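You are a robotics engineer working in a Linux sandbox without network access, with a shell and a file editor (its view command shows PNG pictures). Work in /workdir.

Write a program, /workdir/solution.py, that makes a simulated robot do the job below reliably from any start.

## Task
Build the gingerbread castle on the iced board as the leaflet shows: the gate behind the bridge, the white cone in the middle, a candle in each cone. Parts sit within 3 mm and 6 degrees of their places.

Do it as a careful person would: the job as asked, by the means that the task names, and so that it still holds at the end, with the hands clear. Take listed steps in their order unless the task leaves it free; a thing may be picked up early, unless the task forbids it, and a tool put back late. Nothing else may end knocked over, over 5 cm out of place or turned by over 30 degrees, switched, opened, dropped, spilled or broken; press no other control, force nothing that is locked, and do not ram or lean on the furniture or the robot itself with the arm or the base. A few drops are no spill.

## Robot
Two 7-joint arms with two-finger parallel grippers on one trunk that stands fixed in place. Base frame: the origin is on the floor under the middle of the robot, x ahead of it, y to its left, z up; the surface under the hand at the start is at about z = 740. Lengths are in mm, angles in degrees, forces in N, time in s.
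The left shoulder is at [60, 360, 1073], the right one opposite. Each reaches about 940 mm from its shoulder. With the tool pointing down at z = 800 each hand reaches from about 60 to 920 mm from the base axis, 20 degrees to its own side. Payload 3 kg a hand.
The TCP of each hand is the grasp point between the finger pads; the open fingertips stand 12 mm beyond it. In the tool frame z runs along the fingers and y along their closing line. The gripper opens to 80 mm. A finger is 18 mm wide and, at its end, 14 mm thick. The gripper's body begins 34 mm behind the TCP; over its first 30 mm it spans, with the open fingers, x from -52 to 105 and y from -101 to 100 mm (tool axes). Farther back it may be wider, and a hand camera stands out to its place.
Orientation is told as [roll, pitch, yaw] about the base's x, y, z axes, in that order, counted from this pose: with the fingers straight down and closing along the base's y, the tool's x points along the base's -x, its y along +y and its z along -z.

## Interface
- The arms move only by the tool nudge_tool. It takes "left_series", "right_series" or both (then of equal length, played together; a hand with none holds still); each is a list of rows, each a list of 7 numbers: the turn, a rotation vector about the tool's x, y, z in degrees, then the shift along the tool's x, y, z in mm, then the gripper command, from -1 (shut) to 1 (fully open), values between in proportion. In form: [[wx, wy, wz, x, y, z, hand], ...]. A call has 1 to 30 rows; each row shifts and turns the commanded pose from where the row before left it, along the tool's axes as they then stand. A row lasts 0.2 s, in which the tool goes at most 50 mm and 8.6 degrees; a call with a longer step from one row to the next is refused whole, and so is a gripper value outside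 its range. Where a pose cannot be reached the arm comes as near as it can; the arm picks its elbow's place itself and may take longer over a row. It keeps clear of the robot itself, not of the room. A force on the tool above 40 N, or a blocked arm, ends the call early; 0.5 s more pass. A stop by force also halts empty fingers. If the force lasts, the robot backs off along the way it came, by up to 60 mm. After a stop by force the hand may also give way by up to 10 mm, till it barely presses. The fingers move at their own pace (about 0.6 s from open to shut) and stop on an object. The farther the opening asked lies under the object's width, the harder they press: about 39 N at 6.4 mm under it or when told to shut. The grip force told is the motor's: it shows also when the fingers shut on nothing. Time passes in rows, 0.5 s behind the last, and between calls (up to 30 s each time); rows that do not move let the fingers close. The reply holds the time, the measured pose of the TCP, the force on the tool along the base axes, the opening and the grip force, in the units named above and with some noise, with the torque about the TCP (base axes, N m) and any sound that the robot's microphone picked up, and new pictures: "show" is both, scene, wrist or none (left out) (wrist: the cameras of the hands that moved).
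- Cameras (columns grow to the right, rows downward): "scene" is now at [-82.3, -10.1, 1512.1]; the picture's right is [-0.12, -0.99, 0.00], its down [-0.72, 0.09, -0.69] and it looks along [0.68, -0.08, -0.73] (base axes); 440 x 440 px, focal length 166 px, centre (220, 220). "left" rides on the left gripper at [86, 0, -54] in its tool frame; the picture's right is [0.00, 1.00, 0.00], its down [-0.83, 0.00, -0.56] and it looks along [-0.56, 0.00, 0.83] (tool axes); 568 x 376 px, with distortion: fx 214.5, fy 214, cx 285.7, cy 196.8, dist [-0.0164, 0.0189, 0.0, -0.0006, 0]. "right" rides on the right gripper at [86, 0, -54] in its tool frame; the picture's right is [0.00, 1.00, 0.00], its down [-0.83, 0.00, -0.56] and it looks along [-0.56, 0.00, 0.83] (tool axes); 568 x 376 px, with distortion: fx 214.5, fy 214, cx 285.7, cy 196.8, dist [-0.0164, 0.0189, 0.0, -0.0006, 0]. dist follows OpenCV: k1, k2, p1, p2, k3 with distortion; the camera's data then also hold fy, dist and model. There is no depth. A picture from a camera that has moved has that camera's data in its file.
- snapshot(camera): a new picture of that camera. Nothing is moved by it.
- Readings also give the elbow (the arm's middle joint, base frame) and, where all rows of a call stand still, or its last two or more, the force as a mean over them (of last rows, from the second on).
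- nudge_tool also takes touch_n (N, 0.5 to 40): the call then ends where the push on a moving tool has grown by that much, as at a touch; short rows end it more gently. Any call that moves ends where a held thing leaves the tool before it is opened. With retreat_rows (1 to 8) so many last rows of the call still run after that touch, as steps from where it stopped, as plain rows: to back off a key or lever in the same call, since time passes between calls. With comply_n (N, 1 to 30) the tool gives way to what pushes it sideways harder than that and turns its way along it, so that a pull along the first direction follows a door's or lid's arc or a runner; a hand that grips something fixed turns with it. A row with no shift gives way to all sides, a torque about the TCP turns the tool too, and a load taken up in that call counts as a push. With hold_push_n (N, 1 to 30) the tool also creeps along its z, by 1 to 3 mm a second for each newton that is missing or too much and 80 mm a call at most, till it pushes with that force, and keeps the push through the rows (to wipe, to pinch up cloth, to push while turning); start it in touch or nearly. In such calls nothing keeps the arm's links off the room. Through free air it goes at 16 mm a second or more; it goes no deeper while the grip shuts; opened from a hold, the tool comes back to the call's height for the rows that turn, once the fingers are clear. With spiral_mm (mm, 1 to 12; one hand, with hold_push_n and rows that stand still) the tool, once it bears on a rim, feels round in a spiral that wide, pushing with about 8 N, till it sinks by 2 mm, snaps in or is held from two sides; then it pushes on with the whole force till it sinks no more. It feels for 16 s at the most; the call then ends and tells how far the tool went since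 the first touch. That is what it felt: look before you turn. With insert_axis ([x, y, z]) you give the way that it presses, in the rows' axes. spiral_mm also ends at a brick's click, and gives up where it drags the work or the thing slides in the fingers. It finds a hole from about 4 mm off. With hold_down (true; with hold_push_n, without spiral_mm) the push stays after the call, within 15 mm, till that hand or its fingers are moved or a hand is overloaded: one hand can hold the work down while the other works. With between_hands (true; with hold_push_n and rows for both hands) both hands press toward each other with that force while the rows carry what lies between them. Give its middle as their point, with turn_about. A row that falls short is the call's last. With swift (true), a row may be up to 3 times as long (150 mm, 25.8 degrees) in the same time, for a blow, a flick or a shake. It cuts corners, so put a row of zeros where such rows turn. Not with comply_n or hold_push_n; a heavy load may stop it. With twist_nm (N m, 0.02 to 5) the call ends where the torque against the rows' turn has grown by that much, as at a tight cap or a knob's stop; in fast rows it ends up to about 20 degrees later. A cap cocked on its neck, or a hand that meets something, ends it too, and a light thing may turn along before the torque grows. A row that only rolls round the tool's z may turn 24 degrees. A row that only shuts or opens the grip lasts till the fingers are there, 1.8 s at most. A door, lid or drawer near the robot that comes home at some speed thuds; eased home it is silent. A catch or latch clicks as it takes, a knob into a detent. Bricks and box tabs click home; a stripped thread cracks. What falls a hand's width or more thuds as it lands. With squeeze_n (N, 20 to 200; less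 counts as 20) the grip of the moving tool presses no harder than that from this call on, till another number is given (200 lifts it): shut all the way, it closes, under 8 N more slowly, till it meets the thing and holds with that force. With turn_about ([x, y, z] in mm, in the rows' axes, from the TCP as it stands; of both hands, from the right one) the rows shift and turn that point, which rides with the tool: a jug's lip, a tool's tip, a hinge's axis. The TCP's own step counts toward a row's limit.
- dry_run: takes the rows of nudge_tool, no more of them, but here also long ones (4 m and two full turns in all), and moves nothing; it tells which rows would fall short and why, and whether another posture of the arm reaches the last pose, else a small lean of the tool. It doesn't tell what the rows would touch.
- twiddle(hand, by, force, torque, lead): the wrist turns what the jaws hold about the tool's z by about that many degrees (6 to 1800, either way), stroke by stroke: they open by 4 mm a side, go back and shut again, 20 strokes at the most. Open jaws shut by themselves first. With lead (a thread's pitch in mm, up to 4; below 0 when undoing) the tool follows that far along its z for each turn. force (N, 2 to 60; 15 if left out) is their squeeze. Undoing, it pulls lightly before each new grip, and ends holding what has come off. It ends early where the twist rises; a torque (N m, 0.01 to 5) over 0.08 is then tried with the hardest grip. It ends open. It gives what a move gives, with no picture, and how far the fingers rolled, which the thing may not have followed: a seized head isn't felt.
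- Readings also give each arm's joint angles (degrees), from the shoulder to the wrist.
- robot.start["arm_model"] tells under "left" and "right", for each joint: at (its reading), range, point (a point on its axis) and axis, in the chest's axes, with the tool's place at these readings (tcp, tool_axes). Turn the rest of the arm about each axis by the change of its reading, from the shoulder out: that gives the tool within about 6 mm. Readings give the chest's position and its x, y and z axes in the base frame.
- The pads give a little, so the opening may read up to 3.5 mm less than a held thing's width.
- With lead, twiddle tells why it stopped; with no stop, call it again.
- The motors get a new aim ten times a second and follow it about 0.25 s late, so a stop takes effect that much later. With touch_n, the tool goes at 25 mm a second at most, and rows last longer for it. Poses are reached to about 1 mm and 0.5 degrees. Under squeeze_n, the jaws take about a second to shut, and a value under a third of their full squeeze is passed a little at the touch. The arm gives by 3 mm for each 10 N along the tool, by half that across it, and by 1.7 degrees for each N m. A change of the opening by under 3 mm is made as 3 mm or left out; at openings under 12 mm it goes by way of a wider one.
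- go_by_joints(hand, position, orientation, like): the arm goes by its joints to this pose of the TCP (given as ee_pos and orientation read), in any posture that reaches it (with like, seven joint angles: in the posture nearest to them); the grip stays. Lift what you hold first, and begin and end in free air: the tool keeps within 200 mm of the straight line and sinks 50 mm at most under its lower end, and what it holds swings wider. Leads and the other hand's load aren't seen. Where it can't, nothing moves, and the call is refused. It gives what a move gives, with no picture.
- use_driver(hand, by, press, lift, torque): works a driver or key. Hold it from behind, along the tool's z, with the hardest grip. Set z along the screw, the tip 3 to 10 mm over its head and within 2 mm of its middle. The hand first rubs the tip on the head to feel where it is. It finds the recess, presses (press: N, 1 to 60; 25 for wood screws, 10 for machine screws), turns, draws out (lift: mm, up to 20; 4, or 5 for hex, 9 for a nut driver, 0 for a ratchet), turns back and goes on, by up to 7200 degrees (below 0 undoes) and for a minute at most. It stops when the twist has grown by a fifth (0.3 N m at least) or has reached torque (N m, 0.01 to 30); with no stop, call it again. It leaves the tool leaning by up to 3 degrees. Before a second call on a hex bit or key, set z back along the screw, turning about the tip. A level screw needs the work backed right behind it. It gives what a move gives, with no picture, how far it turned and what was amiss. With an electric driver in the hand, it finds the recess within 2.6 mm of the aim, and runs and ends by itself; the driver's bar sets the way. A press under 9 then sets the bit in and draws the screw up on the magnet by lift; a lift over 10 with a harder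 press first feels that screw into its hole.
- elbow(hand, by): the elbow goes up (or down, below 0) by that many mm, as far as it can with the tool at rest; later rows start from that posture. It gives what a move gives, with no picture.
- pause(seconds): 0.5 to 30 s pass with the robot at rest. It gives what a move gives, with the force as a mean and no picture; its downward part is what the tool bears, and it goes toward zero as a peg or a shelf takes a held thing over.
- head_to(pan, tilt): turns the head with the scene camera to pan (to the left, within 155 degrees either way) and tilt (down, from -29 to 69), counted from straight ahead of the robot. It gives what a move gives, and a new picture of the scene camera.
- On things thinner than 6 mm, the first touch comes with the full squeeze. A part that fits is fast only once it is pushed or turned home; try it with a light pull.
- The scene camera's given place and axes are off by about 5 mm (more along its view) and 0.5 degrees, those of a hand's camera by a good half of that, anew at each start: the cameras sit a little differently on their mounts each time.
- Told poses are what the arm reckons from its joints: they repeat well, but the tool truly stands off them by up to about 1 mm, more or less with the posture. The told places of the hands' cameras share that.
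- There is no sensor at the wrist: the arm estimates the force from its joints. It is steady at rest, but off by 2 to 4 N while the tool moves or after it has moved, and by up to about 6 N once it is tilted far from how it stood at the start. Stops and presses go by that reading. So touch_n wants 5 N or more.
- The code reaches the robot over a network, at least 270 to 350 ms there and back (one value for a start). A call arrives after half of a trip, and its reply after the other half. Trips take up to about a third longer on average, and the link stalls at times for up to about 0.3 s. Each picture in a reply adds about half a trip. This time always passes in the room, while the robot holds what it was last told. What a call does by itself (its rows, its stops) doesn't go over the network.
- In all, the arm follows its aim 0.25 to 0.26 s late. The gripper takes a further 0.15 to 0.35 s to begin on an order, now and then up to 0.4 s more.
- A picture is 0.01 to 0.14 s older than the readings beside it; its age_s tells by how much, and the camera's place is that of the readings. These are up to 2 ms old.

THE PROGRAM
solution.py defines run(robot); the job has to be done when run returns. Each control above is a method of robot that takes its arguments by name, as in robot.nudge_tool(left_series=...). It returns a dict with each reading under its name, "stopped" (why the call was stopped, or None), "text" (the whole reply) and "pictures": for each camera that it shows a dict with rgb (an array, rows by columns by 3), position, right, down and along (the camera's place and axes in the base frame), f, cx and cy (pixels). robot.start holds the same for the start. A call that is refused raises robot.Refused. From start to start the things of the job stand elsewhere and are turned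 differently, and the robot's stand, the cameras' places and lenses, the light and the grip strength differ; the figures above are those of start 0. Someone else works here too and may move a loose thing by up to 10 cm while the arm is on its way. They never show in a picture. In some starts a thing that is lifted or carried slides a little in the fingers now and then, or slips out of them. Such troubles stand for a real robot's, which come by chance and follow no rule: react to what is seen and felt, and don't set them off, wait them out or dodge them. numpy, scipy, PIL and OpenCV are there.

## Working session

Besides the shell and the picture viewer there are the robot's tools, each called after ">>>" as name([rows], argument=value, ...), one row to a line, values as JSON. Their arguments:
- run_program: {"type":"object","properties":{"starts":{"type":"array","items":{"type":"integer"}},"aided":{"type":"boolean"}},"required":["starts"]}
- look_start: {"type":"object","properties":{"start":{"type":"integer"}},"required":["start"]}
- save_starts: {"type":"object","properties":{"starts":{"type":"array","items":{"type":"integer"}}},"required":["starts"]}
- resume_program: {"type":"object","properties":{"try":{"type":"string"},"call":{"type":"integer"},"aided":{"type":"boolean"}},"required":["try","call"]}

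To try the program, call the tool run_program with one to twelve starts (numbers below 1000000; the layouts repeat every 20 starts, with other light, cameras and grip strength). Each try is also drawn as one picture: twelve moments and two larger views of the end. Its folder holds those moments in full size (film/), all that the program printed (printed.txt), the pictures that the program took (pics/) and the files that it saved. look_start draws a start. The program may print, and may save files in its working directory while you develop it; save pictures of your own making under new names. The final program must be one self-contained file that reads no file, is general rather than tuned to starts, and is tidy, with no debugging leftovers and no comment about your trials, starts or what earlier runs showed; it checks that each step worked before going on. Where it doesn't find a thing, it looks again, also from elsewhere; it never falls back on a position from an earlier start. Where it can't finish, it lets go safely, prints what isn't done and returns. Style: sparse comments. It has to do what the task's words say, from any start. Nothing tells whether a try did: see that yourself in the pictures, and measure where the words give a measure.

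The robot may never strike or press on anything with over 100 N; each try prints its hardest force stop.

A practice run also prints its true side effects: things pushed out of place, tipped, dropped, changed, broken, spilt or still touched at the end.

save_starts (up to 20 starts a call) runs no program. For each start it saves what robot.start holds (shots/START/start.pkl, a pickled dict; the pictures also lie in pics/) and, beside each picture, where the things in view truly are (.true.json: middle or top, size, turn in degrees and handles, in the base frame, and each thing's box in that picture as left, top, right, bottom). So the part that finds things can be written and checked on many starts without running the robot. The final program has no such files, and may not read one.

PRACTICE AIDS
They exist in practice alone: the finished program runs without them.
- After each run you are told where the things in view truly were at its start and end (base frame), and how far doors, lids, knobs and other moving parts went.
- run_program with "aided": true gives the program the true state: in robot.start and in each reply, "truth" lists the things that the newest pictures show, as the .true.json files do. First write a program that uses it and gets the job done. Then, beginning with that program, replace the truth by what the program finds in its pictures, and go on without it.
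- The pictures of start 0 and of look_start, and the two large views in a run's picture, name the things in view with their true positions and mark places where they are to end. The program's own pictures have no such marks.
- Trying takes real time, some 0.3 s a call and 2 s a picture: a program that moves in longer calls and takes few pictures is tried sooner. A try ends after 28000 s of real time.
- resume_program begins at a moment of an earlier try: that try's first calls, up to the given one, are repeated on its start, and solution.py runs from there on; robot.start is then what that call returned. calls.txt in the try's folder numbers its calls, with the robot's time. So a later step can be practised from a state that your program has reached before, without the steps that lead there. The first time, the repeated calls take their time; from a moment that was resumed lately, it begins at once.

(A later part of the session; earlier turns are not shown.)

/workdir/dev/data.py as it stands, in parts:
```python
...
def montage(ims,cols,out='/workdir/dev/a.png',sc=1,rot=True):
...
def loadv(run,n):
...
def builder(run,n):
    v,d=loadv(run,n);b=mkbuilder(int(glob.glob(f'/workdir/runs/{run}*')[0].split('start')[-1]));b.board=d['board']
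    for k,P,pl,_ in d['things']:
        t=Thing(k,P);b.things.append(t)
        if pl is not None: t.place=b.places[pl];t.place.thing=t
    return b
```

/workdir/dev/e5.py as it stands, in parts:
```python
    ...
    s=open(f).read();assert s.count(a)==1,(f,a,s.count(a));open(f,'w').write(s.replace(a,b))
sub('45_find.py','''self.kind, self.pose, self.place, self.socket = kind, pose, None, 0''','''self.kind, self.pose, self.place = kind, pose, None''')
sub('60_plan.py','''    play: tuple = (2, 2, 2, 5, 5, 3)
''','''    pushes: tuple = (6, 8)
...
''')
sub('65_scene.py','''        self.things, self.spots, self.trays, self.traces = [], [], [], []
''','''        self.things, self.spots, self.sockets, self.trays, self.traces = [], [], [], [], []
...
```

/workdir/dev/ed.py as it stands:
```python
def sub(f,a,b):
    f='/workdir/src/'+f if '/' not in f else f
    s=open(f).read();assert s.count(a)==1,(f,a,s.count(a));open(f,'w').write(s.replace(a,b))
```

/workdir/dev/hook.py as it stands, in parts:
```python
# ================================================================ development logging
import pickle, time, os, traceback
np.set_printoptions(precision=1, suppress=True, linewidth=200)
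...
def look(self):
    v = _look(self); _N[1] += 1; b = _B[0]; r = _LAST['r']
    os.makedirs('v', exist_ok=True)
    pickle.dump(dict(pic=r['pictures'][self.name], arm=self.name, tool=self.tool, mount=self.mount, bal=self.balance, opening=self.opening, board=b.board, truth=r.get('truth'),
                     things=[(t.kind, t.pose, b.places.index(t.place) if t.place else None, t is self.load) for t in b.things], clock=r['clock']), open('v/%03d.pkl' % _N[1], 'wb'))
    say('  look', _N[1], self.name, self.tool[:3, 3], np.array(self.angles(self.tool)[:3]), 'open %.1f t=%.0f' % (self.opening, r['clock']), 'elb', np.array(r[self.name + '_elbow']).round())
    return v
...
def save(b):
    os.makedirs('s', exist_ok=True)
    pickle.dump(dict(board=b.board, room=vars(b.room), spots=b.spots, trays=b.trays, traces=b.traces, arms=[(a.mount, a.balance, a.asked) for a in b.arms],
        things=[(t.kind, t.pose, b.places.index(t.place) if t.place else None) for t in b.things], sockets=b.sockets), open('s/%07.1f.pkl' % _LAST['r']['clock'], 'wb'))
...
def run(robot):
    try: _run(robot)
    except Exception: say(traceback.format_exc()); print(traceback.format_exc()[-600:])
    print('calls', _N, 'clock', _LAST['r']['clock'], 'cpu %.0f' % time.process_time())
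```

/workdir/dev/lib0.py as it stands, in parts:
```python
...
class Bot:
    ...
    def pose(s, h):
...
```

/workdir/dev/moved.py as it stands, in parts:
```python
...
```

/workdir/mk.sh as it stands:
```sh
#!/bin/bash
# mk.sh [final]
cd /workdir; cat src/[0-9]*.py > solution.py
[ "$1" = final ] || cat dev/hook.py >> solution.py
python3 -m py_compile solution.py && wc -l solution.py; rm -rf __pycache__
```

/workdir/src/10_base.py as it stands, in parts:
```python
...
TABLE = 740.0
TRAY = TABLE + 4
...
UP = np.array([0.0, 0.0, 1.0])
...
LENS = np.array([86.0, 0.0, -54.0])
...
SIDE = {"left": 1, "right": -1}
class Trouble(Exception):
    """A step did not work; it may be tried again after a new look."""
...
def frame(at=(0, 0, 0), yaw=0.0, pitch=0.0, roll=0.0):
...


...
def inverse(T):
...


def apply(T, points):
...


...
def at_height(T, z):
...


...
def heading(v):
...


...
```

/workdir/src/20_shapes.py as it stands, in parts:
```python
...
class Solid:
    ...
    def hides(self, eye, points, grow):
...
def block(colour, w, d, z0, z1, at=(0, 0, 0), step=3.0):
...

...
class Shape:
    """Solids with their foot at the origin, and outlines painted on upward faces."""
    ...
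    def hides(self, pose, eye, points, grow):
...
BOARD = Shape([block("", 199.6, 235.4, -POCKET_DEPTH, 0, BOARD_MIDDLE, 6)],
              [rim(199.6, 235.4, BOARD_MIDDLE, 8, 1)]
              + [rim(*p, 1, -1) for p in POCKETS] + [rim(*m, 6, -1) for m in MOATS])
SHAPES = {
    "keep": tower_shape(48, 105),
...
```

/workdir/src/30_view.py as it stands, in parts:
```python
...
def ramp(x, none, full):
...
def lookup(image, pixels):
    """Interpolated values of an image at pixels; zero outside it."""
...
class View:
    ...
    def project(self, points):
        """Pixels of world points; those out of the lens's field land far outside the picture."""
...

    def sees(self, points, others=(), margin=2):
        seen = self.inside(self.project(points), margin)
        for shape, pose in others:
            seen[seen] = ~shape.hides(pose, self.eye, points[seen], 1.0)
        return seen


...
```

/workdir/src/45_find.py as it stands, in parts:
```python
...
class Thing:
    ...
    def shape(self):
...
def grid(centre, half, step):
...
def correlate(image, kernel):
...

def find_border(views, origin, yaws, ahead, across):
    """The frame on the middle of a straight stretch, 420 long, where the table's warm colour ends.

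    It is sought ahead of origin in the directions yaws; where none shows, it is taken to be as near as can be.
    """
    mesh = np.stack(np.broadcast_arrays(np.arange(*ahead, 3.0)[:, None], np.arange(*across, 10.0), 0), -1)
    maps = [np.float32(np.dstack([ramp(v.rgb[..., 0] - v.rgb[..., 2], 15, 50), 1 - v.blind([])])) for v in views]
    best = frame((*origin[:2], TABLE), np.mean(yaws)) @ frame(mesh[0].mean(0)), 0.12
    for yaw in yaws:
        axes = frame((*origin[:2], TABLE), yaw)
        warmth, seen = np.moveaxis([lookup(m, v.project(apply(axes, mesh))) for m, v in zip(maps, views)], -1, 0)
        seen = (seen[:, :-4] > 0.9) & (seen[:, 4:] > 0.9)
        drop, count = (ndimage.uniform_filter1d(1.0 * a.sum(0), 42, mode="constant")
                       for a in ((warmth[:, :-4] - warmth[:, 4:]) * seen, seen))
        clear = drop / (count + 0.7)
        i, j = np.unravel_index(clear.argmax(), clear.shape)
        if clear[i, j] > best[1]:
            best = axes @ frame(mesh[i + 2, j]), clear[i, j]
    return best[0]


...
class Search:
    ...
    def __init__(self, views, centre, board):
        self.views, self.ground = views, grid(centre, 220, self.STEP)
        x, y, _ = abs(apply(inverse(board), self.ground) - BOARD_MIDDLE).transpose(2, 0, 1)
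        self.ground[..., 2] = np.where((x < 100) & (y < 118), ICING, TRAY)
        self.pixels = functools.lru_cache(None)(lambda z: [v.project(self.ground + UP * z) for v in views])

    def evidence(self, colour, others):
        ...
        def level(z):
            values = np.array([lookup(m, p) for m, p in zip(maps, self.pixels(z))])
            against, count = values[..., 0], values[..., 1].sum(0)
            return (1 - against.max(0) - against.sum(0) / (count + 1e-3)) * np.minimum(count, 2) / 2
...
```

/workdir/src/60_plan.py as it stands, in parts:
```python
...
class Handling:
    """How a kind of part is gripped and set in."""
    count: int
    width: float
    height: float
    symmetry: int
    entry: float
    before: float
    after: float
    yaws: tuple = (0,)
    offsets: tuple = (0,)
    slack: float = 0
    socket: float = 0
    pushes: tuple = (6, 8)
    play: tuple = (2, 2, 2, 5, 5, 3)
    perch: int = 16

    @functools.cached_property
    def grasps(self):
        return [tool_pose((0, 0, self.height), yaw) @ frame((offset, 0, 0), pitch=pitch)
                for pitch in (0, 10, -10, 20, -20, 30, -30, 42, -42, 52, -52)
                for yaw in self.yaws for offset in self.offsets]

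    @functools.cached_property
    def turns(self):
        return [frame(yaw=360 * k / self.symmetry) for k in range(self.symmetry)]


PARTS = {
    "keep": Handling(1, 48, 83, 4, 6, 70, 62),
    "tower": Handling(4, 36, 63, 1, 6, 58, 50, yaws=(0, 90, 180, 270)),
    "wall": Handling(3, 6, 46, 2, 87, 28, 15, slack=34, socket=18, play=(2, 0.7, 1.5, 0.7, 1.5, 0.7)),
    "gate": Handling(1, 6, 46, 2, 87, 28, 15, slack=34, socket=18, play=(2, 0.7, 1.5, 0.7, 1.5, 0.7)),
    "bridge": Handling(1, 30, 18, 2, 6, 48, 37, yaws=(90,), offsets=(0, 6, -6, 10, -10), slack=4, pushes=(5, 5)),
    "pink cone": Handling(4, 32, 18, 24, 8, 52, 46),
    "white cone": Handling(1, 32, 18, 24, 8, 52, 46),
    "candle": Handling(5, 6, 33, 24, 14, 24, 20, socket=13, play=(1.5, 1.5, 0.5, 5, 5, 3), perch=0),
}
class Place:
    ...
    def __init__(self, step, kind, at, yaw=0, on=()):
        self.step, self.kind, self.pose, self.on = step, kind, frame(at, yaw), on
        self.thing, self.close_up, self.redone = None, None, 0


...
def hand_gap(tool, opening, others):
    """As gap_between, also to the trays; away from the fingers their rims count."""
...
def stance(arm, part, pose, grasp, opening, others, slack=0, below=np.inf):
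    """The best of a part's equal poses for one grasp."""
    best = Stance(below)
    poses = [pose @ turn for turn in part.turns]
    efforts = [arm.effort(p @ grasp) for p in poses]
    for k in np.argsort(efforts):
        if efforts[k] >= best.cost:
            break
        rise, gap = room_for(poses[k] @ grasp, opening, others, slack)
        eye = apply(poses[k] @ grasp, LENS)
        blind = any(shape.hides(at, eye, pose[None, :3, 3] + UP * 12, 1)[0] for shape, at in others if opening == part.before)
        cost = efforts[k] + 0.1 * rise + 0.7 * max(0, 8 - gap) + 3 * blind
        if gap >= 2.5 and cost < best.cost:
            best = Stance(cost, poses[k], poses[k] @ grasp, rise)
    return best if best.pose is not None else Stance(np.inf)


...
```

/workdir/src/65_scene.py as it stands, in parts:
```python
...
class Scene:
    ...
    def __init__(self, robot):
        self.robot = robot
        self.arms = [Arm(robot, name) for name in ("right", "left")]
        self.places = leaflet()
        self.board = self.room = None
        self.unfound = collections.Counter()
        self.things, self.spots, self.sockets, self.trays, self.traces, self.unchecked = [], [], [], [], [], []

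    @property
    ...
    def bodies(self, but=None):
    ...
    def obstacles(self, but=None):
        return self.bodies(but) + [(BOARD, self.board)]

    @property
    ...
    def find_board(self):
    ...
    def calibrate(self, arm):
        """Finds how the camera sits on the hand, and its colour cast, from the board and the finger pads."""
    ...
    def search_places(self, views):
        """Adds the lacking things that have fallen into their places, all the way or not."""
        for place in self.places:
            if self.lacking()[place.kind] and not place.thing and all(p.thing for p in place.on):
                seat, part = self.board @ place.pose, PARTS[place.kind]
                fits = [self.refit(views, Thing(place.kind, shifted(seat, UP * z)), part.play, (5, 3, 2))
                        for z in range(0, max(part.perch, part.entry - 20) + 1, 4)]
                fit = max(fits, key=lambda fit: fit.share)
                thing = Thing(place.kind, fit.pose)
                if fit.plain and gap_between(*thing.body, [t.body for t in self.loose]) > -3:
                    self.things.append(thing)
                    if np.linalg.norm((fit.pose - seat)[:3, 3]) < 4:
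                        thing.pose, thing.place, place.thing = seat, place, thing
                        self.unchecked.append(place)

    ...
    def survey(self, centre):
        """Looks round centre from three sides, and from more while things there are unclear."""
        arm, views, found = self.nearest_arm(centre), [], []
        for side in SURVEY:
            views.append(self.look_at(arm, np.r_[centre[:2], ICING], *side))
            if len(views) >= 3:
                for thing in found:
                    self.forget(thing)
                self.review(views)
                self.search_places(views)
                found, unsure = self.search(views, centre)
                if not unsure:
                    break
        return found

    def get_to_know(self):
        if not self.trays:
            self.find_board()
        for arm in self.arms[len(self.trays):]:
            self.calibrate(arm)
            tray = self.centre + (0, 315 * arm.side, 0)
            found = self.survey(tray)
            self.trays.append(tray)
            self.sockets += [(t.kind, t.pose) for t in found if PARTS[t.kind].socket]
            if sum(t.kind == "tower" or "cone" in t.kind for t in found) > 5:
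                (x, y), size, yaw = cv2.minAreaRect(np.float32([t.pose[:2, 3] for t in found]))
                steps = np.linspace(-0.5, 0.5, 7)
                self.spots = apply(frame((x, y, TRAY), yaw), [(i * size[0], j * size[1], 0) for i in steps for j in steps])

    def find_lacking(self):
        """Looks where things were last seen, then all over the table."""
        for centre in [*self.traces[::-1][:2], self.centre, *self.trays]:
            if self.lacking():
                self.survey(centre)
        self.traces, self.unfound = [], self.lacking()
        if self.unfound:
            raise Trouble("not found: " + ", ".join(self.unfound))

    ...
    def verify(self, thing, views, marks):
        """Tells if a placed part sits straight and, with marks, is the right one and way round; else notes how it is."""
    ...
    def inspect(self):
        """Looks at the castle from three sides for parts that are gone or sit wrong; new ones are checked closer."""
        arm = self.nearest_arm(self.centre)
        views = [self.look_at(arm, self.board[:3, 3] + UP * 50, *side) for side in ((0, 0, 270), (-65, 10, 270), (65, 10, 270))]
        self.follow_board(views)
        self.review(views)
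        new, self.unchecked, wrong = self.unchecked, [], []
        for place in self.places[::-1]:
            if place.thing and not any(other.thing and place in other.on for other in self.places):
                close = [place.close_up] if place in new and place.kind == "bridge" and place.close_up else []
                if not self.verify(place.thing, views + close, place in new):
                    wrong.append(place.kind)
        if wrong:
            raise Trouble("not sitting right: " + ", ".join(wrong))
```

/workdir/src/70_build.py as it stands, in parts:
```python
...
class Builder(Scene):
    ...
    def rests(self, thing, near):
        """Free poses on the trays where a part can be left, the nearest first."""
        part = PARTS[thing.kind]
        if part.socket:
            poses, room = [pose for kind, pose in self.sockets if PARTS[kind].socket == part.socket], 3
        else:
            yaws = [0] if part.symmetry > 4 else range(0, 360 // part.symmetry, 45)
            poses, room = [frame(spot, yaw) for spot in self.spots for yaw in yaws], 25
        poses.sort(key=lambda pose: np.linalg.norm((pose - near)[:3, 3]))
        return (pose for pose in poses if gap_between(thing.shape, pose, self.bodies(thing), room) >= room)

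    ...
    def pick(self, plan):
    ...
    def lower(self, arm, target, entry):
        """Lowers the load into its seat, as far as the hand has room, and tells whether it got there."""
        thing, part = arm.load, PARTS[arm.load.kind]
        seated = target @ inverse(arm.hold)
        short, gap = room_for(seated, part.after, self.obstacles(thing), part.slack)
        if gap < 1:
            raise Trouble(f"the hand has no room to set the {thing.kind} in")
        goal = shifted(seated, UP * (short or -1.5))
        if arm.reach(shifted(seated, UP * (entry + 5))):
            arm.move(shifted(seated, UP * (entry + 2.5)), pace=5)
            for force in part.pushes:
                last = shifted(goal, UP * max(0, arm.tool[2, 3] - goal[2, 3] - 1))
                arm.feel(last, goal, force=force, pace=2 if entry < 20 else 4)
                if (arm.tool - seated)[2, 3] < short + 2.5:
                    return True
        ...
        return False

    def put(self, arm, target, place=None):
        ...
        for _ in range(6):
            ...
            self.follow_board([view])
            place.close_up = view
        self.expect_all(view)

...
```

```bash
cd /workdir && for s in 80 84; do sed -n '/look 88 /,/look 93 /p' runs/015_start$s/log.txt | grep -v "fit board" | cut -c1-165; echo; done; python3 dev/moved.py 013_start41 013_start43 013_start46 013_start49 013_start50 013_start51 013_start52 013_start55 013_start56 013_start58
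```

```text
  look 88 right [ 696.6 -140.2  874.3] [-0.2  0.1 64.6] open 31.3 t=702 elb [ 297. -285. 1284.]
      fit pink cone [-0.2  0.   0.   0.   0.1  0. ] q0.85 n77 sd [0.3 0.2 0.3 0.3 0.5 0.5] T(d[ 0.2 -0.4 -0.1] yaw-118 tilt0)
    feel False err [-0.7 -0.7  0.6] [-0.3  0.2 -0. ] F [1.4, -0.6, 1.3]
    near err [0.4 0.3 0.2] [ 0.2  0.1 -0. ]
    feel False err [0.4 0.5 2. ] [ 0.3 -0.1 -0. ] F [2.0, 0.0, 5.8]
  look 89 right [ 697.1 -140.9  915.7] [ 0.2  0.1 64.6] open 46.2 t=712 elb [ 285. -290. 1299.]
PLAN 13 pink cone right direct cost 0.0 grasp 0 [  0. 120.] [ 0.  79.6] short 0.0 0.6s
  look 90 right [506.4 229.  825.7] [  0.    0.  120.2] open 52.4 t=723 elb [ 258. -135. 1204.]
      fit pink cone [ 0.2  0.2  0.2 -0.   0.   0. ] q0.65 n132 sd [0.3 0.1 0.4 0.  0.  0. ] T(d[-0.1 -0.3  0.2] yaw-93 tilt0)
      fit pink cone [ 0.4  0.2  0.1 -0.   0.   0. ] q0.65 n132 sd [0.4 0.1 0.5 0.  0.  0. ] T(d[ 0.  -0.5  0.3] yaw-93 tilt0)
    feel False err [-0.5 -0.   0.8] [-0.  -0.   0.3] F [0.1, -0.5, 4.7]
  look 91 right [505.6 229.2 762.9] [  0.1  -0.1 119.7] open 52.4 t=728 elb [ 266. -124. 1167.]
      fit pink cone [ 0.   0.1  0.2 -0.   0.   0. ] q0.51 n110 sd [0.3 0.1 0.3 0.  0.  0. ] T(d[-0.  -0.3  0. ] yaw-93 tilt0)
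      fit pink cone [-0.1  0.1  0.3 -0.   0.   0. ] q0.51 n110 sd [0.5 0.1 0.4 0.  0.  0. ] T(d[-0.1 -0.3 -0. ] yaw-93 tilt0)
  look 92 right [687.3 -15.8 942.2] [-0.2 -0.1 80.1] open 31.3 t=737 elb [ 283. -236. 1277.]
      fit pink cone [ 0.4 -0.   0.4 -0.1  0.3  0. ] q0.84 n77 sd [0.3 0.1 0.3 0.3 0.5 0.5] T(d[-0.3 -0.6  0.3] yaw-134 tilt1)
    feel False err [-0.4  0.2  1. ] [ 0.2 -0.   0.1] F [1.8, 0.8, 1.8]
  look 93 right [686.4 -16.3 875.8] [-0.2 -0.1 79.6] open 31.3 t=742 elb [ 299. -229. 1253.]

  look 88 right [ 717.2 -143.3  919.4] [ 0.   0.1 67.1] open 46.2 t=700 elb [ 300. -301. 1287.]
PLAN 13 pink cone right direct cost 0.4 grasp 0 [  0. 120.] [ 0.  67.2] short 0.0 0.6s
  look 89 right [503.6 256.8 825.7] [  0.1   0.2 119.8] open 52.4 t=709 elb [ 287. -145. 1167.]
      fit pink cone [-0.2  0.   0.   0.  -0.   0. ] q0.69 n132 sd [0.3 0.1 0.4 0.  0.  0. ] T(d[-0.2 -0.5  0.4] yaw-93 tilt0)
      fit pink cone [-0.4  0.   0.2  0.   0.   0. ] q0.69 n132 sd [0.4 0.1 0.5 0.  0.  0. ] T(d[-0.3 -0.3  0.2] yaw-93 tilt0)
    feel False err [-0.9  0.1  1.1] [ 0.  -0.3  0.2] F [0.9, -0.7, 4.0]
  look 90 right [501.3 256.5 763. ] [  0.   -0.3 119.8] open 52.1 t=714 elb [ 291. -137. 1132.]
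      fit pink cone [-0.1  0.1  0.3  0.   0.  -0. ] q0.61 n110 sd [0.3 0.1 0.3 0.  0.  0. ] T(d[-0.2 -0.3  0.1] yaw-93 tilt0)
      fit pink cone [-0.4  0.1  0.5  0.   0.  -0. ] q0.63 n110 sd [0.4 0.1 0.3 0.  0.  0. ] T(d[-0.3 -0.1 -0.1] yaw-93 tilt0)
  look 91 right [703.  -20.  943.6] [-0.2 -0.4 67.6] open 31.2 t=726 elb [ 301. -253. 1266.]
      fit pink cone [-0.2 -0.   0.  -0.   0.  -0. ] q0.87 n82 sd [0.3 0.1 0.3 0.3 0.5 0.5] T(d[ 0.3 -0.2  0.5] yaw-147 tilt0)
    feel False err [ 0.4 -0.2 -0.2] [-0.4  0.1 -0. ] F [-0.9, 0.0, 1.5]
  look 92 right [702.2 -19.9 875.5] [ 0.3 -0.2 67.1] open 31.2 t=730 elb [ 317. -247. 1240.]
      fit pink cone [-0.3 -0.   0.1  0.   0.   0. ] q0.84 n81 sd [0.3 0.1 0.3 0.3 0.5 0.5] T(d[ 0.1 -0.3 -0.5] yaw-147 tilt0)
    feel False err [-0.6  0.3 -0.1] [ 0.1 -0.1 -0.1] F [0.3, -0.2, 3.0]
    near err [ 0.7 -0.1  0.1] [ 0.  -0.   0.4]
    feel False err [0.6 0.3 1.8] [ 0.  -0.1 -0.1] F [0.7, -1.4, 5.1]
  look 93 right [701.8 -19.8 918.3] [-0.1 -0.4 67.1] open 46.2 t=741 elb [ 306. -251. 1258.]

013_start41 white wafer cone [518. 177. 769.] -> [526. 172. 769.] between looks 96 100
```

```bash
cd /workdir
cat > dev/t.py <<'E'
exec(open('/workdir/dev/data.py').read())
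ims=[]
for run,ns,s in (('015_start80',(10,11,12),1),('015_start80',(4,5,6),-1),('015_start96',(10,11,12),1),('015_start99',(10,11,12),1)):
    vs=[loadv(run,n)[0] for n in ns];b=builder(run,ns[0]);c=b.centre+(0,315*s,0)
    g=grid(c,240,1.25)+UP*(TABLE+6)
    for v in vs: ims.append(lookup(v.rgb,v.project(g))[::-1,::-1])
    print(c)
montage([ims[i] for i in (0,1,2,3,4,5,7,10)],4,rot=False)
E
python3 dev/t.py
```

```text
[608.56 229.86 758.  ]
[ 608.15 -400.55  758.  ]
[500.57 325.29 758.  ]
[613.46 391.02 758.  ]
```

View /workdir/dev/a.png

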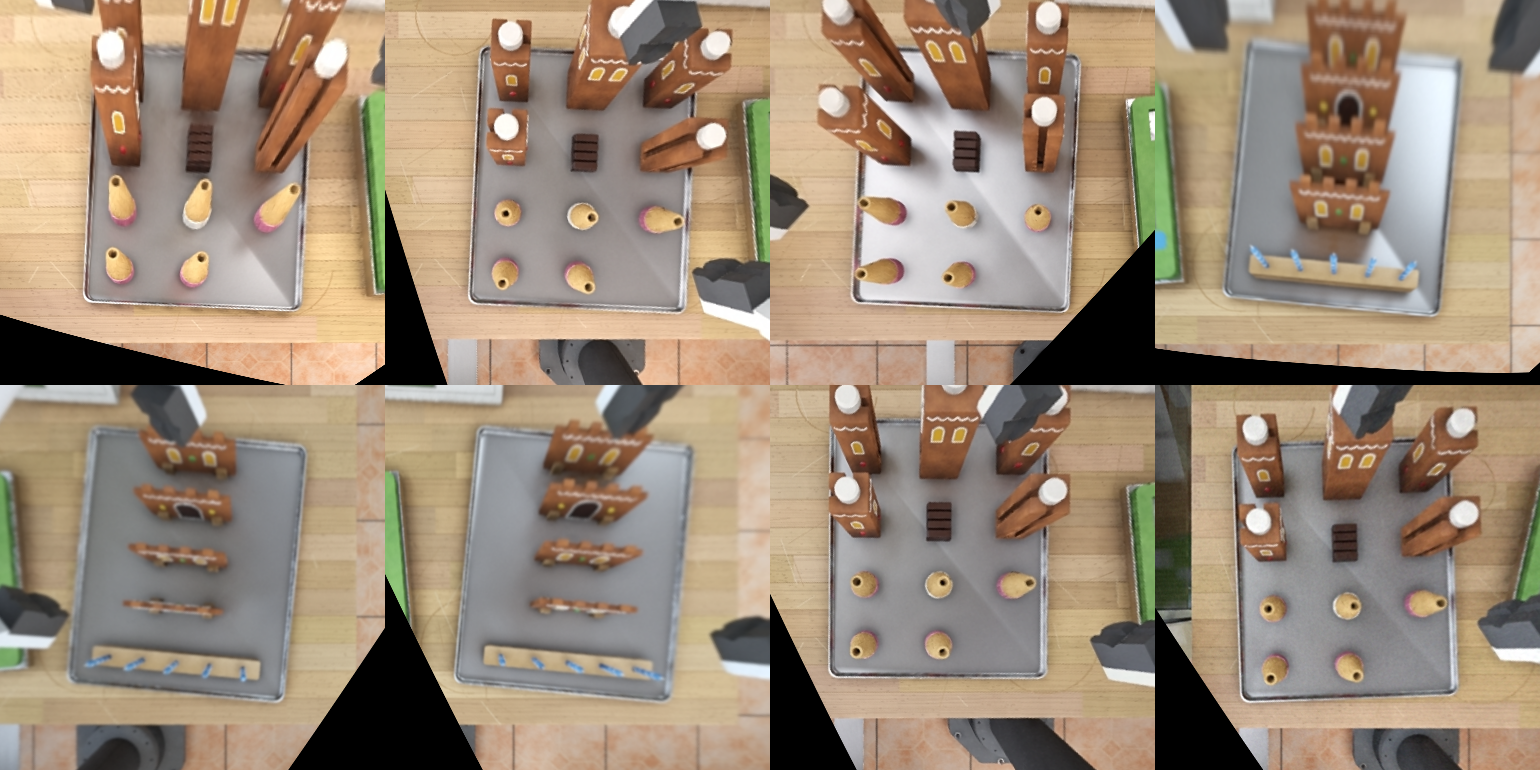

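```bash
cd /workdir && cat > dev/e1.py <<'E'
exec(open('/workdir/dev/ed.py').read())
sub('60_plan.py','''        eye = apply(poses[k] @ grasp, LENS)
        blind = any(shape.hides(at, eye, pose[None, :3, 3] + UP * 12, 1)[0] for shape, at in others if opening == part.before)
        cost = efforts[k] + 0.1 * rise + 0.7 * max(0, 8 - gap) + 3 * blind
''','''        cost = efforts[k] + 0.1 * rise + 0.7 * max(0, 8 - gap)
''')
sub('70_build.py','''            place.close_up = view
''','''            place.close_ups = [view] * (thing.kind == "bridge")
''')
sub('60_plan.py','''self.thing, self.close_up, self.redone = None, None, 0''','''self.thing, self.close_ups, self.redone = None, [], 0''')
sub('65_scene.py','''                close = [place.close_up] if place in new and place.kind == "bridge" and place.close_up else []
                if not self.verify(place.thing, views + close, place in new):
''','''                if not self.verify(place.thing, views + place.close_ups * (place in new), place in new):
''')
sub('65_scene.py','''            fit = max(fits, key=lambda fit: fit.share)
            if fit.share < 0.45:
                raise Trouble("the board is not where it was")
''','''            best = max(fits, key=lambda fit: fit.share)
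            if best.share > 0.45:
                fit = best
            elif fit.share < max(0.22, best.share - 0.05):
                raise Trouble("the board is not where it was")
''')
sub('60_plan.py','''    perch: int = 16
''','''    perch: int = 16
    leeway: float = 2.5
''')
sub('60_plan.py','''play=(1.5, 1.5, 0.5, 5, 5, 3), perch=0)''','''play=(1.5, 1.5, 0.5, 5, 5, 3), perch=0, leeway=6.5)''')
sub('70_build.py','''< short + 2.5:''','''< short + part.leeway:''')
sub('60_plan.py','''Handling(4, 32, 18, 24, 8, 52, 46)''','''Handling(4, 32, 18, 24, 8, 45, 44)''')
sub('60_plan.py','''Handling(1, 32, 18, 24, 8, 52, 46)''','''Handling(1, 32, 18, 24, 8, 45, 44)''')
sub('20_shapes.py','''SHAPES = {''','''TRAY_SIZE = np.array([322.0, 270.0])
RIMS = Shape([block("", 6, 270, 0, 13, (x, 0, 0), 8) for x in (-158, 158)]
             + [block("", 322, 6, 0, 13, (0, y, 0), 8) for y in (-132, 132)])
SHAPES = {''')
sub('45_find.py','''def find_border(''','''def spot_tray(views, centre, others):
    """The pose of the grey tray nearest to centre, and how well (up to 1) it stands out from the warm table."""
    points = grid(centre, 270, 3) + UP * (TABLE + 7)
    warmth, seen = np.sum([lookup(v.warmth(others), v.project(points)) for v in views], 0).transpose(2, 0, 1)
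    warmth = (2 * warmth - seen) / (seen + 0.1)
    best = (None, -1)
    for yaw in np.arange(-90, 90, 1.5):
        out = (abs(apply(frame(yaw=-yaw), grid((0, 0), 228, 3))[..., :2]) - TRAY_SIZE / 2).max(-1)
        band = np.sign(out) * (abs(out) < 12)
        score = correlate(warmth, band / abs(band).sum())
        at = np.unravel_index(score.argmax(), score.shape)
        if score[at] > best[1]:
            best = frame((*points[at][:2], TABLE), yaw), score[at]
    return best


def find_border(''')
sub('45_find.py','''    maps = [np.float32(np.dstack([ramp(v.rgb[..., 0] - v.rgb[..., 2], 15, 50), 1 - v.blind([])])) for v in views]
''','''    maps = [v.warmth([]) for v in views]
''')
sub('30_view.py','''    def sees(self''','''    def warmth(self, others):
        """Two maps: how far each pixel that is not covered has the table's warm colour, and which those are."""
        open_ = 1 - self.blind(others)
        return np.float32(np.dstack([ramp(self.rgb[..., 0] - self.rgb[..., 2], 15, 50) * open_, open_]))

    def sees(self''')
E
python3 dev/e1.py; cat > dev/t.py <<'E'
exec(open('/workdir/dev/data.py').read())
import time
for run in sorted(x.split('/')[-1] for x in glob.glob('/workdir/runs/01[35]*')):
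    L=open(f'/workdir/runs/{run}/log.txt').read().split('\n');S=[i for i,l in enumerate(L) if l.startswith('  search')]
    done=set();out=[]
    for ns in [[int(x.split()[1]) for x in L[:i] if x.startswith('  look')][-3:] for i in S[:3]]:
        vs,ds=zip(*[loadv(run,n) for n in ns]);arm=ds[0]['arm']
        if arm in done: continue
        done.add(arm);b=builder(run,ns[-1]+1+(arm=='right')*0);t0=time.time()
        c=b.centre+(0,315*SIDE[arm],0);T,s=spot_tray(vs,c,b.bodies());dt=time.time()-t0
        P=np.array([apply(inverse(T),t.pose[:3,3])[:2] for t in b.things if np.linalg.norm(t.pose[:2,3]-c[:2])<230])
        out.append('%s %.2f yaw %.1f lo %s hi %s %.1fs'%(arm[0],s,heading(T[:,0]),P.min(0).round(),P.max(0).round(),dt))
    print(run[4:],*out,sep=' | ')
E
python3 dev/t.py
```

```text
start41 | r 0.74 yaw 0.0 lo [-124.  -77.] hi [118.  83.] 0.7s | l 0.66 yaw -7.5 lo [-117.  -89.] hi [113.  91.] 0.7s
start42 | r 0.70 yaw 0.0 lo [-122.  -81.] hi [118.  80.] 0.7s | l 0.67 yaw -3.0 lo [-119.  -89.] hi [113.  92.] 0.7s
start43 | r 0.78 yaw -7.5 lo [-120.  -78.] hi [120.  81.] 0.7s | l 0.76 yaw 3.0 lo [-119.  -90.] hi [111.  91.] 0.9s
start45 | r 0.75 yaw 1.5 lo [-123.  -79.] hi [117.  80.] 0.8s | l 0.69 yaw 7.5 lo [-117.  -89.] hi [111.  93.] 0.8s
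start46 | r 0.80 yaw -3.0 lo [-121.  -79.] hi [119.  82.] 0.8s | l 0.71 yaw 3.0 lo [-120.  -90.] hi [112.  91.] 0.7s
start49 | r 0.75 yaw 1.5 lo [-121.  -81.] hi [119.  80.] 0.7s | l 0.66 yaw 3.0 lo [-118.  -90.] hi [113.  92.] 0.8s
start50 | r 0.76 yaw 1.5 lo [-122.  -81.] hi [119.  79.] 0.8s | l 0.72 yaw -9.0 lo [-118.  -90.] hi [113.  92.] 0.8s
start51 | r 0.81 yaw -4.5 lo [-122.  -80.] hi [119.  81.] 0.8s | l 0.72 yaw 1.5 lo [-119.  -92.] hi [113.  90.] 0.8s
start52 | r 0.80 yaw -1.5 lo [-120.  -80.] hi [120.  80.] 0.8s | l 0.71 yaw 3.0 lo [-118.  -92.] hi [113.  88.] 0.8s
start55 | r 0.78 yaw 0.0 lo [-122.  -78.] hi [118.  82.] 0.7s | l 0.47 yaw 3.0 lo [-117.  -90.] hi [113.  92.] 0.7s
start56 | r 0.71 yaw 3.0 lo [-122.  -81.] hi [118.  79.] 0.7s | l 0.69 yaw 0.0 lo [-119.  -91.] hi [112.  91.] 0.8s
start58 | r 0.75 yaw -1.5 lo [-121.  -81.] hi [120.  79.] 0.8s | l 0.74 yaw 6.0 lo [-119.  -89.] hi [111.  91.] 0.8s
start80 | r 0.70 yaw -6.0 lo [-124.  -82.] hi [118.  78.] 0.8s | l 0.72 yaw -3.0 lo [-121.  -91.] hi [111.  91.] 0.8s
start82 | r 0.66 yaw 0.0 lo [-122.  -81.] hi [118.  79.] 0.7s | l 0.76 yaw -3.0 lo [-118.  -90.] hi [113.  91.] 0.8s
start83 | r 0.71 yaw -7.5 lo [-123.  -78.] hi [118.  81.] 0.7s | l 0.71 yaw 3.0 lo [-119.  -91.] hi [111.  91.] 0.8s
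start84 | r 0.70 yaw 0.0 lo [-121.  -83.] hi [120.  77.] 0.8s | l 0.71 yaw -3.0 lo [-118.  -91.] hi [111.  90.] 0.7s
start85 | r 0.75 yaw 1.5 lo [-123.  -80.] hi [118.  80.] 0.8s | l 0.68 yaw 6.0 lo [-120.  -92.] hi [113.  91.] 0.7s
start87 | r 0.78 yaw 0.0 lo [-122.  -77.] hi [120.  83.] 0.8s | l 0.64 yaw 0.0 lo [-116.  -90.] hi [114.  91.] 0.8s
start88 | r 0.75 yaw -3.0 lo [-123.  -82.] hi [118.  79.] 0.8s | l 0.28 yaw 0.0 lo [-121.  -87.] hi [109.  94.] 0.8s
start93 | r 0.77 yaw 0.0 lo [-123.  -78.] hi [117.  81.] 0.7s | l 0.70 yaw -1.5 lo [-119.  -91.] hi [112.  91.] 0.7s
start94 | r 0.75 yaw 0.0 lo [-121.  -79.] hi [119.  81.] 0.7s | l 0.62 yaw -1.5 lo [-117.  -91.] hi [115.  93.] 0.7s
start96 | r 0.65 yaw 3.0 lo [-123.  -81.] hi [119.  79.] 0.6s | l 0.69 yaw 0.0 lo [-119.  -90.] hi [112.  92.] 0.6s
start97 | r 0.74 yaw 0.0 lo [-124.  -80.] hi [118.  80.] 0.7s | l 0.73 yaw 3.0 lo [-119.  -91.] hi [112.  91.] 0.8s
start99 | r 0.77 yaw -4.5 lo [-121.  -82.] hi [119.  78.] 0.6s | l 0.70 yaw 3.0 lo [-118.  -91.] hi [114.  93.] 0.8s
```

```bash
cd /workdir && cat > dev/e1.py <<'E'
exec(open('/workdir/dev/ed.py').read())
sub('30_view.py','''        return np.float32(np.dstack([ramp(self.rgb[..., 0] - self.rgb[..., 2], 15, 50) * open_, open_]))
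''','''        red, blue = np.moveaxis(self.rgb[..., ::2] * np.exp(-self.balance[0]), -1, 0)
        return np.float32(np.dstack([ramp(red - blue, 15, 50) * open_, open_]))
''')
sub('65_scene.py','''        self.things, self.spots, self.sockets, self.trays, self.traces, self.unchecked = [], [], [], [], [], []
''','''        self.things, self.sites, self.trays, self.sockets, self.traces, self.unchecked = [], [], [], [], [], []
''')
sub('65_scene.py','''        return self.bodies(but) + [(BOARD, self.board)]
''','''        return self.bodies(but) + [(BOARD, self.board)] + [(RIMS, tray) for tray in self.trays]
''')
sub('65_scene.py','''                if not unsure:
                    break
        return found
''','''                if not unsure:
                    break
        tray, score = spot_tray(views, centre, self.bodies())
        if score > 0.25 + 0.2 * (len(self.trays) > 1):
            self.trays = [other for other in self.trays if np.linalg.norm((other - tray)[:3, 3]) > 250] + [tray]
        return found
''')
s=open('/workdir/src/65_scene.py').read()
a=s.index('    def get_to_know');b=s.index('    def find_lacking')
s=s[:a]+'''    def get_to_know(self):
        if not self.sites:
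            self.find_board()
        for arm in self.arms[len(self.sites):]:
            self.calibrate(arm)
            site = self.centre + (0, 315 * arm.side, 0)
            self.sockets += [(t.kind, t.pose) for t in self.survey(site) if PARTS[t.kind].socket]
            self.sites.append(site)

'''+s[b:]
s=s.replace("self.centre, *self.trays]","self.centre, *self.sites]")
open('/workdir/src/65_scene.py','w').write(s)
sub('70_build.py','''            poses, room = [frame(spot, yaw) for spot in self.spots for yaw in yaws], 25
''','''            plain = [tray for tray in self.trays if all(np.linalg.norm((tray - p)[:3, 3]) > 200 for _, p in self.sockets)]
            spots = list(itertools.product(np.linspace(-114, 114, 7), np.linspace(-90, 90, 7), [TRAY - TABLE]))
            poses, room = [tray @ frame(spot, yaw) for tray in plain for spot in spots for yaw in yaws], 25
''')
sub('/workdir/dev/hook.py','spots=b.spots, trays=b.trays,','sites=b.sites, trays=b.trays,')
sub('/workdir/dev/hook.py',"truth=r.get('truth'),\n","truth=r.get('truth'), trays=b.trays, sockets=b.sockets,\n")
sub('/workdir/dev/hook.py',"'cpu %.0f' % time.process_time())","'cpu %.0f' % time.process_time(), 'MB', resource.getrusage(resource.RUSAGE_SELF).ru_maxrss // 1024)")
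sub('/workdir/dev/hook.py',"import pickle,","import resource, pickle,")
sub('/workdir/dev/data.py',";b.board=d['board']\n",";b.board=d['board'];b.trays=d.get('trays',[]);b.sockets=d.get('sockets',[])\n")
# no reference cycles or big caches left behind by a search
sub('45_find.py','''        self.pixels = functools.lru_cache(None)(lambda z: [v.project(self.ground + UP * z) for v in views])
''','''        self.pixels = {}
''')
sub('45_find.py','''            values = np.array([lookup(m, p) for m, p in zip(maps, self.pixels(z))])
''','''            if z not in self.pixels:
                self.pixels[z] = [np.float32(view.project(self.ground + UP * z)) for view in self.views]
            values = np.array([lookup(m, p) for m, p in zip(maps, self.pixels[z])])
''')
E
python3 dev/e1.py; python3 dev/t.py | grep "start88\|start55\|start96\|start94"; cat dev/plansim.py
```

```text
start55 | r 0.80 yaw 0.0 lo [-122.  -78.] hi [118.  82.] 0.8s | l 0.71 yaw 3.0 lo [-117.  -90.] hi [113.  92.] 0.8s
start88 | r 0.79 yaw -3.0 lo [-123.  -82.] hi [118.  79.] 0.8s | l 0.76 yaw 0.0 lo [-118.  -90.] hi [112.  91.] 0.8s
start94 | r 0.82 yaw 0.0 lo [-121.  -79.] hi [119.  81.] 0.7s | l 0.72 yaw -1.5 lo [-117.  -91.] hi [115.  93.] 0.7s
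start96 | r 0.77 yaw 3.0 lo [-123.  -81.] hi [119.  79.] 0.8s | l 0.70 yaw 0.0 lo [-119.  -90.] hi [112.  92.] 0.9s
exec(open('/workdir/dev/data.py').read())
import json,time
def layout(s):
    T=[]
    for c in ('scene','left','right'): T+=json.load(open(f'/workdir/shots/{s}/pics/000_{c}.true.json'))['things']
    return truthof([(0,0,{'truth':T})])
ref=builder('009_start0',14).things;K0=frame(ref[9].pose[:3,3],-93);P0=[t for t in ref if t.kind=='wall']
def sim(s,mod=None):
    L=layout(s);b=mkbuilder(s);b.board=[P for k,P in L if k=='board'][0];K=[P for k,P in L if k=='keep'][0]
    pan=[(k,P) for k,P in L if k in('wall','gate')];pan0=[t.pose for t in ref if t.kind in('wall','gate')]
    R0=frame(np.mean([p[:3,3] for p in pan0],0),-95);R=frame(np.mean([p[:3,3] for k,p in pan],0),heading(pan[0][1][:,0]))
    b.things=[Thing(k,P) for k,P in pan]+[Thing(t.kind,(R@inverse(R0) if t.kind=='candle' else K@inverse(K0))@t.pose) for t in ref if t.kind not in('wall','gate')]
    found=[t for t in b.things if t.kind not in('wall','gate','candle')]
    (x,y),size,yaw=cv2.minAreaRect(np.float32([t.pose[:2,3] for t in found]));steps=np.linspace(-.5,.5,7)
    b.spots=apply(frame((x,y,TRAY),yaw),[(i*size[0],j*size[1],0) for i in steps for j in steps])
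    if mod: mod(b)
    st=dict(gap=99,stretch=0,rows=0,turn=0)
    def move(self,*path,pace=45):
        for g in path:
            for p in self.between(self.tool,g,pace): st['gap']=min(st['gap'],b.room.gap(p));(b.room.gap(p)<8 and print('tight',self.name,p[:3,3],np.array(self.angles(p)),b.room.gap(p),st['rows']));st['stretch']=max(st['stretch'],self.stretch(p));st['rows']+=1;st['turn']=max(st['turn'],abs(self.angles(p)[3]))
            self.tool=g
        if self.load: self.load.pose=self.tool@self.hold
    Arm.move=move;Arm.straighten=lambda s:None;b.sockets=[(t.kind,t.pose) for t in b.things if PARTS[t.kind].socket];Arm.can_follow=lambda *a:True;Arm.look=lambda s:None
    for arm in b.arms:
        for turn in (60,0,-60): b.look_at(arm,b.centre,turn,-5 if abs(turn)>20 else -15,240)
        for side in SURVEY: b.look_at(arm,b.centre+(0,315*arm.side,0),*side)
    out=[];t0=time.time()
    try:
      while place:=b.next_place():
        p=b.plan(place);d=p.place is not None;a=p.arm;th=p.thing;th.pose=p.pick.pose
        b.travel(a,at_height(p.pick.tool,th.top+32));a.tool=p.pick.tool;a.load,a.hold=th,inverse(a.tool)@th.pose
        b.travel(a,shifted(p.put.tool,UP*(14+PARTS[th.kind].entry)));a.load=None;th.pose=p.put.pose;a.tool=at_height(p.put.tool,th.top+32)
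        if d: th.place=place;place.thing=th
        out.append(('' if d else '*')+th.kind[0]+a.name[0].upper()+('%.0f'%p.cost if p.cost>3 else '')+('/%d'%(180-tilt(p.put.tool)+.5) if tilt(p.put.tool)<175 else ''))
    except Trouble as e: out.append(str(e))
    print(s,' '.join(out),{k:int(v) for k,v in st.items()},'%.0fs'%(time.time()-t0))
if __name__=='__main__':
    for s in map(int,sys.argv[1:] or range(20)): sim(s)
```

```bash
cd /workdir && python3 - <<'E'
s=open('dev/plansim.py').read()
a=s.index("    (x,y),size,yaw=cv2");b=s.index("    if mod:")
s=s[:a]+"""    b.trays=[at_height(K@frame(yaw=90)@frame((-112,0,0)),TABLE),at_height(R@frame(yaw=90)@frame((-32,0,0)),TABLE)]
"""+s[b:]
s=s.replace("('/%d'%(180","('^%.0f'%hand_gap(p.pick.tool,PARTS[th.kind].before,[(RIMS,t) for t in b.trays]) if 'cone' in th.kind else '')+('/%d'%(180")
open('dev/plansim.py','w').write(s)
E
python3 dev/plansim.py 0 1 2 3 4 5 6 7 8 9 > dev/o1.txt 2>&1 & python3 dev/plansim.py 10 11 12 13 14 15 16 17 18 19 > dev/o2.txt 2>&1; wait; cat dev/o1.txt dev/o2.txt | sed "s/'//g" | cut -c1-220
```

```text
0 kL tR4 tL tL tL wR7 wR7 wR7 gR7 bL18/20 pR^10 pR^10 pL^10 pL^6 wL^10 cR cR cR cR cR {gap: 31, stretch: 689, rows: 1133, turn: 150} 7s
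1 kL tR tR tL tL wR7 wR7 wR7 gR7 bL17/20 pR^10 pR^10 pL^10 pR3^6 wR^10 cR cR cR cR cR {gap: 21, stretch: 668, rows: 1183, turn: 150} 7s
2 kL tL tR7/10 tL tL wR7 wR7 wR7 gR7 bL17/20 pL^9 pR4^10 pL^10 pL^6 wL^10 cL cR cR cR cR {gap: 34, stretch: 689, rows: 1150, turn: 150} 7s
3 kL tR tL tL tL wR7 wR7 gR7 wR7 bL17/20 pR^10 pR^10 pL^9 pL^6 wL^10 cR cR cR cR cR {gap: 23, stretch: 662, rows: 1151, turn: 150} 8s
4 kL tR4/10 tL tL tL wR7 wR7 wR7 gR7 bL18/20 pR^10 pR^10 pL^10 pL^6 wL^10 cR cR cR cR cR {gap: 25, stretch: 675, rows: 1141, turn: 150} 7s
5 kL tR tL tL tL wR7 wR7 wR7 gR7 bR17/20 pR^10 pR^10 pR^6 pL^10 wL^10 cR cR cR cR cR {gap: 25, stretch: 682, rows: 1119, turn: 150} 8s
6 kL tL tL tL tL wR7 wR7 wR7 gR7 bL17/20 pL^10 pL^10 pL^10 pL5^4 wL^10 cR cR cR cR cR {gap: 19, stretch: 645, rows: 1121, turn: 151} 7s
7 kL tL tR tL tL wR7 wR7 wR7 gR7 bR18/20 pR^10 pR^10 pL^10 pL^6 wL^10 cR cR cR cR cR {gap: 30, stretch: 672, rows: 1133, turn: 151} 8s
tight left [ 510.41  424.74 1019.56] [ 0.19  0.   -0.09 36.73] -2.6580382368240407 0
tight left [ 477.92  414.61 1025.19] [ 0.15  0.   -0.08 37.48] 7.463720187913282 1
8 kL tL tL tL tL wR7 wR7 wR7 gR7 bL17/20 pL^10 pL^10 pL^10 pL^6 wL^10 cL cL cL cR cR {gap: -2, stretch: 682, rows: 1078, turn: 151} 7s
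9 kL tL tL tL tL wR7 wR7 wR7 gR7 bL17/20 pL^10 pL^10 pL^10 pL^6 wL^10 cR cR cR cR cR {gap: 51, stretch: 679, rows: 1091, turn: 151} 6s
10 kL tL3/10 tL tL tL wR7 wR7 wR7 gR7 bL17/20 pR^10 pL^10 pL^9 pL^6 wL^10 cR cR cR cR cR {gap: 19, stretch: 693, rows: 1145, turn: 150} 7s
11 kL tL tR tL tL wR7 wR7 wR7 gR7 bL17/20 pL^10 pR^10 pR^10 pR^6 wR^10 cR cR cR cR cR {gap: 31, stretch: 671, rows: 1132, turn: 151} 7s
12 kL tL tL tL tL wR7 wR7 wR7 gR7 bL18/20 pL^9 pL^10 pL^10 pL^6 wL^10 cL cL cL cR cR {gap: 49, stretch: 658, rows: 1074, turn: 151} 8s
13 kL tL tL4/10 tL tL wR7 wR7 wR7 gR7 bL17/20 pL^9 pR^10 pL^10 pL^6 wL^10 cR cR cR cR cR {gap: 36, stretch: 678, rows: 1108, turn: 150} 8s
14 *kL kR tR tR11/10 *tL tR tL4/10 wR7 wR7 wR7 gR7 bR17/20 pR^10 pR^10 pR^6 pL4^9/10 wR^10 cR cR cR cR cR {gap: 31, stretch: 695, rows: 1246, turn: 149} 7s
15 kL tR5/10 tL20/20 tL tL wR7 wR7 wR7 gR7 bL17/20 pR^10 pR^10 pL^10 pL^6 wL^10 cR cR cR cR cR {gap: 31, stretch: 688, rows: 1178, turn: 150} 7s
16 kL tL tL tL tL wL7 wR7 wR7 gR7 bL18/20 pL^9 pL^10 pL^10 pL^6 wL^10 cL cL cL cR cR {gap: 32, stretch: 673, rows: 1084, turn: 145} 8s
17 kL8/10 tR20/20 tL17/20 tL9/10 tL wR13/10 wR7 wR10 gR7 bL18/20 pR4^9/10 pR5^9/10 pL7^9/10 pL^6 wL7^9/10 cR3 cR4/10 cR cR cR {gap: 21, stretch: 698, rows: 1196, turn: 150} 7s
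18 kL tR3 tL tL tL wR7 wR7 wR7 gR7 bL18/20 pR^10 pR^10 pL^10 pL^6 wL^10 cR cR cR cR cR {gap: 31, stretch: 688, rows: 1127, turn: 150} 7s
19 kL tL tL tL tL wR8 wR9 wR7 gR7 bL17/20 pL^9 pL^10 pL^10 pL5^4 wL^10 cL cL cL cR cR {gap: 14, stretch: 683, rows: 1097, turn: 150} 6s
```

```bash
cd /workdir && ./mk.sh
```

```text
1739 solution.py
```

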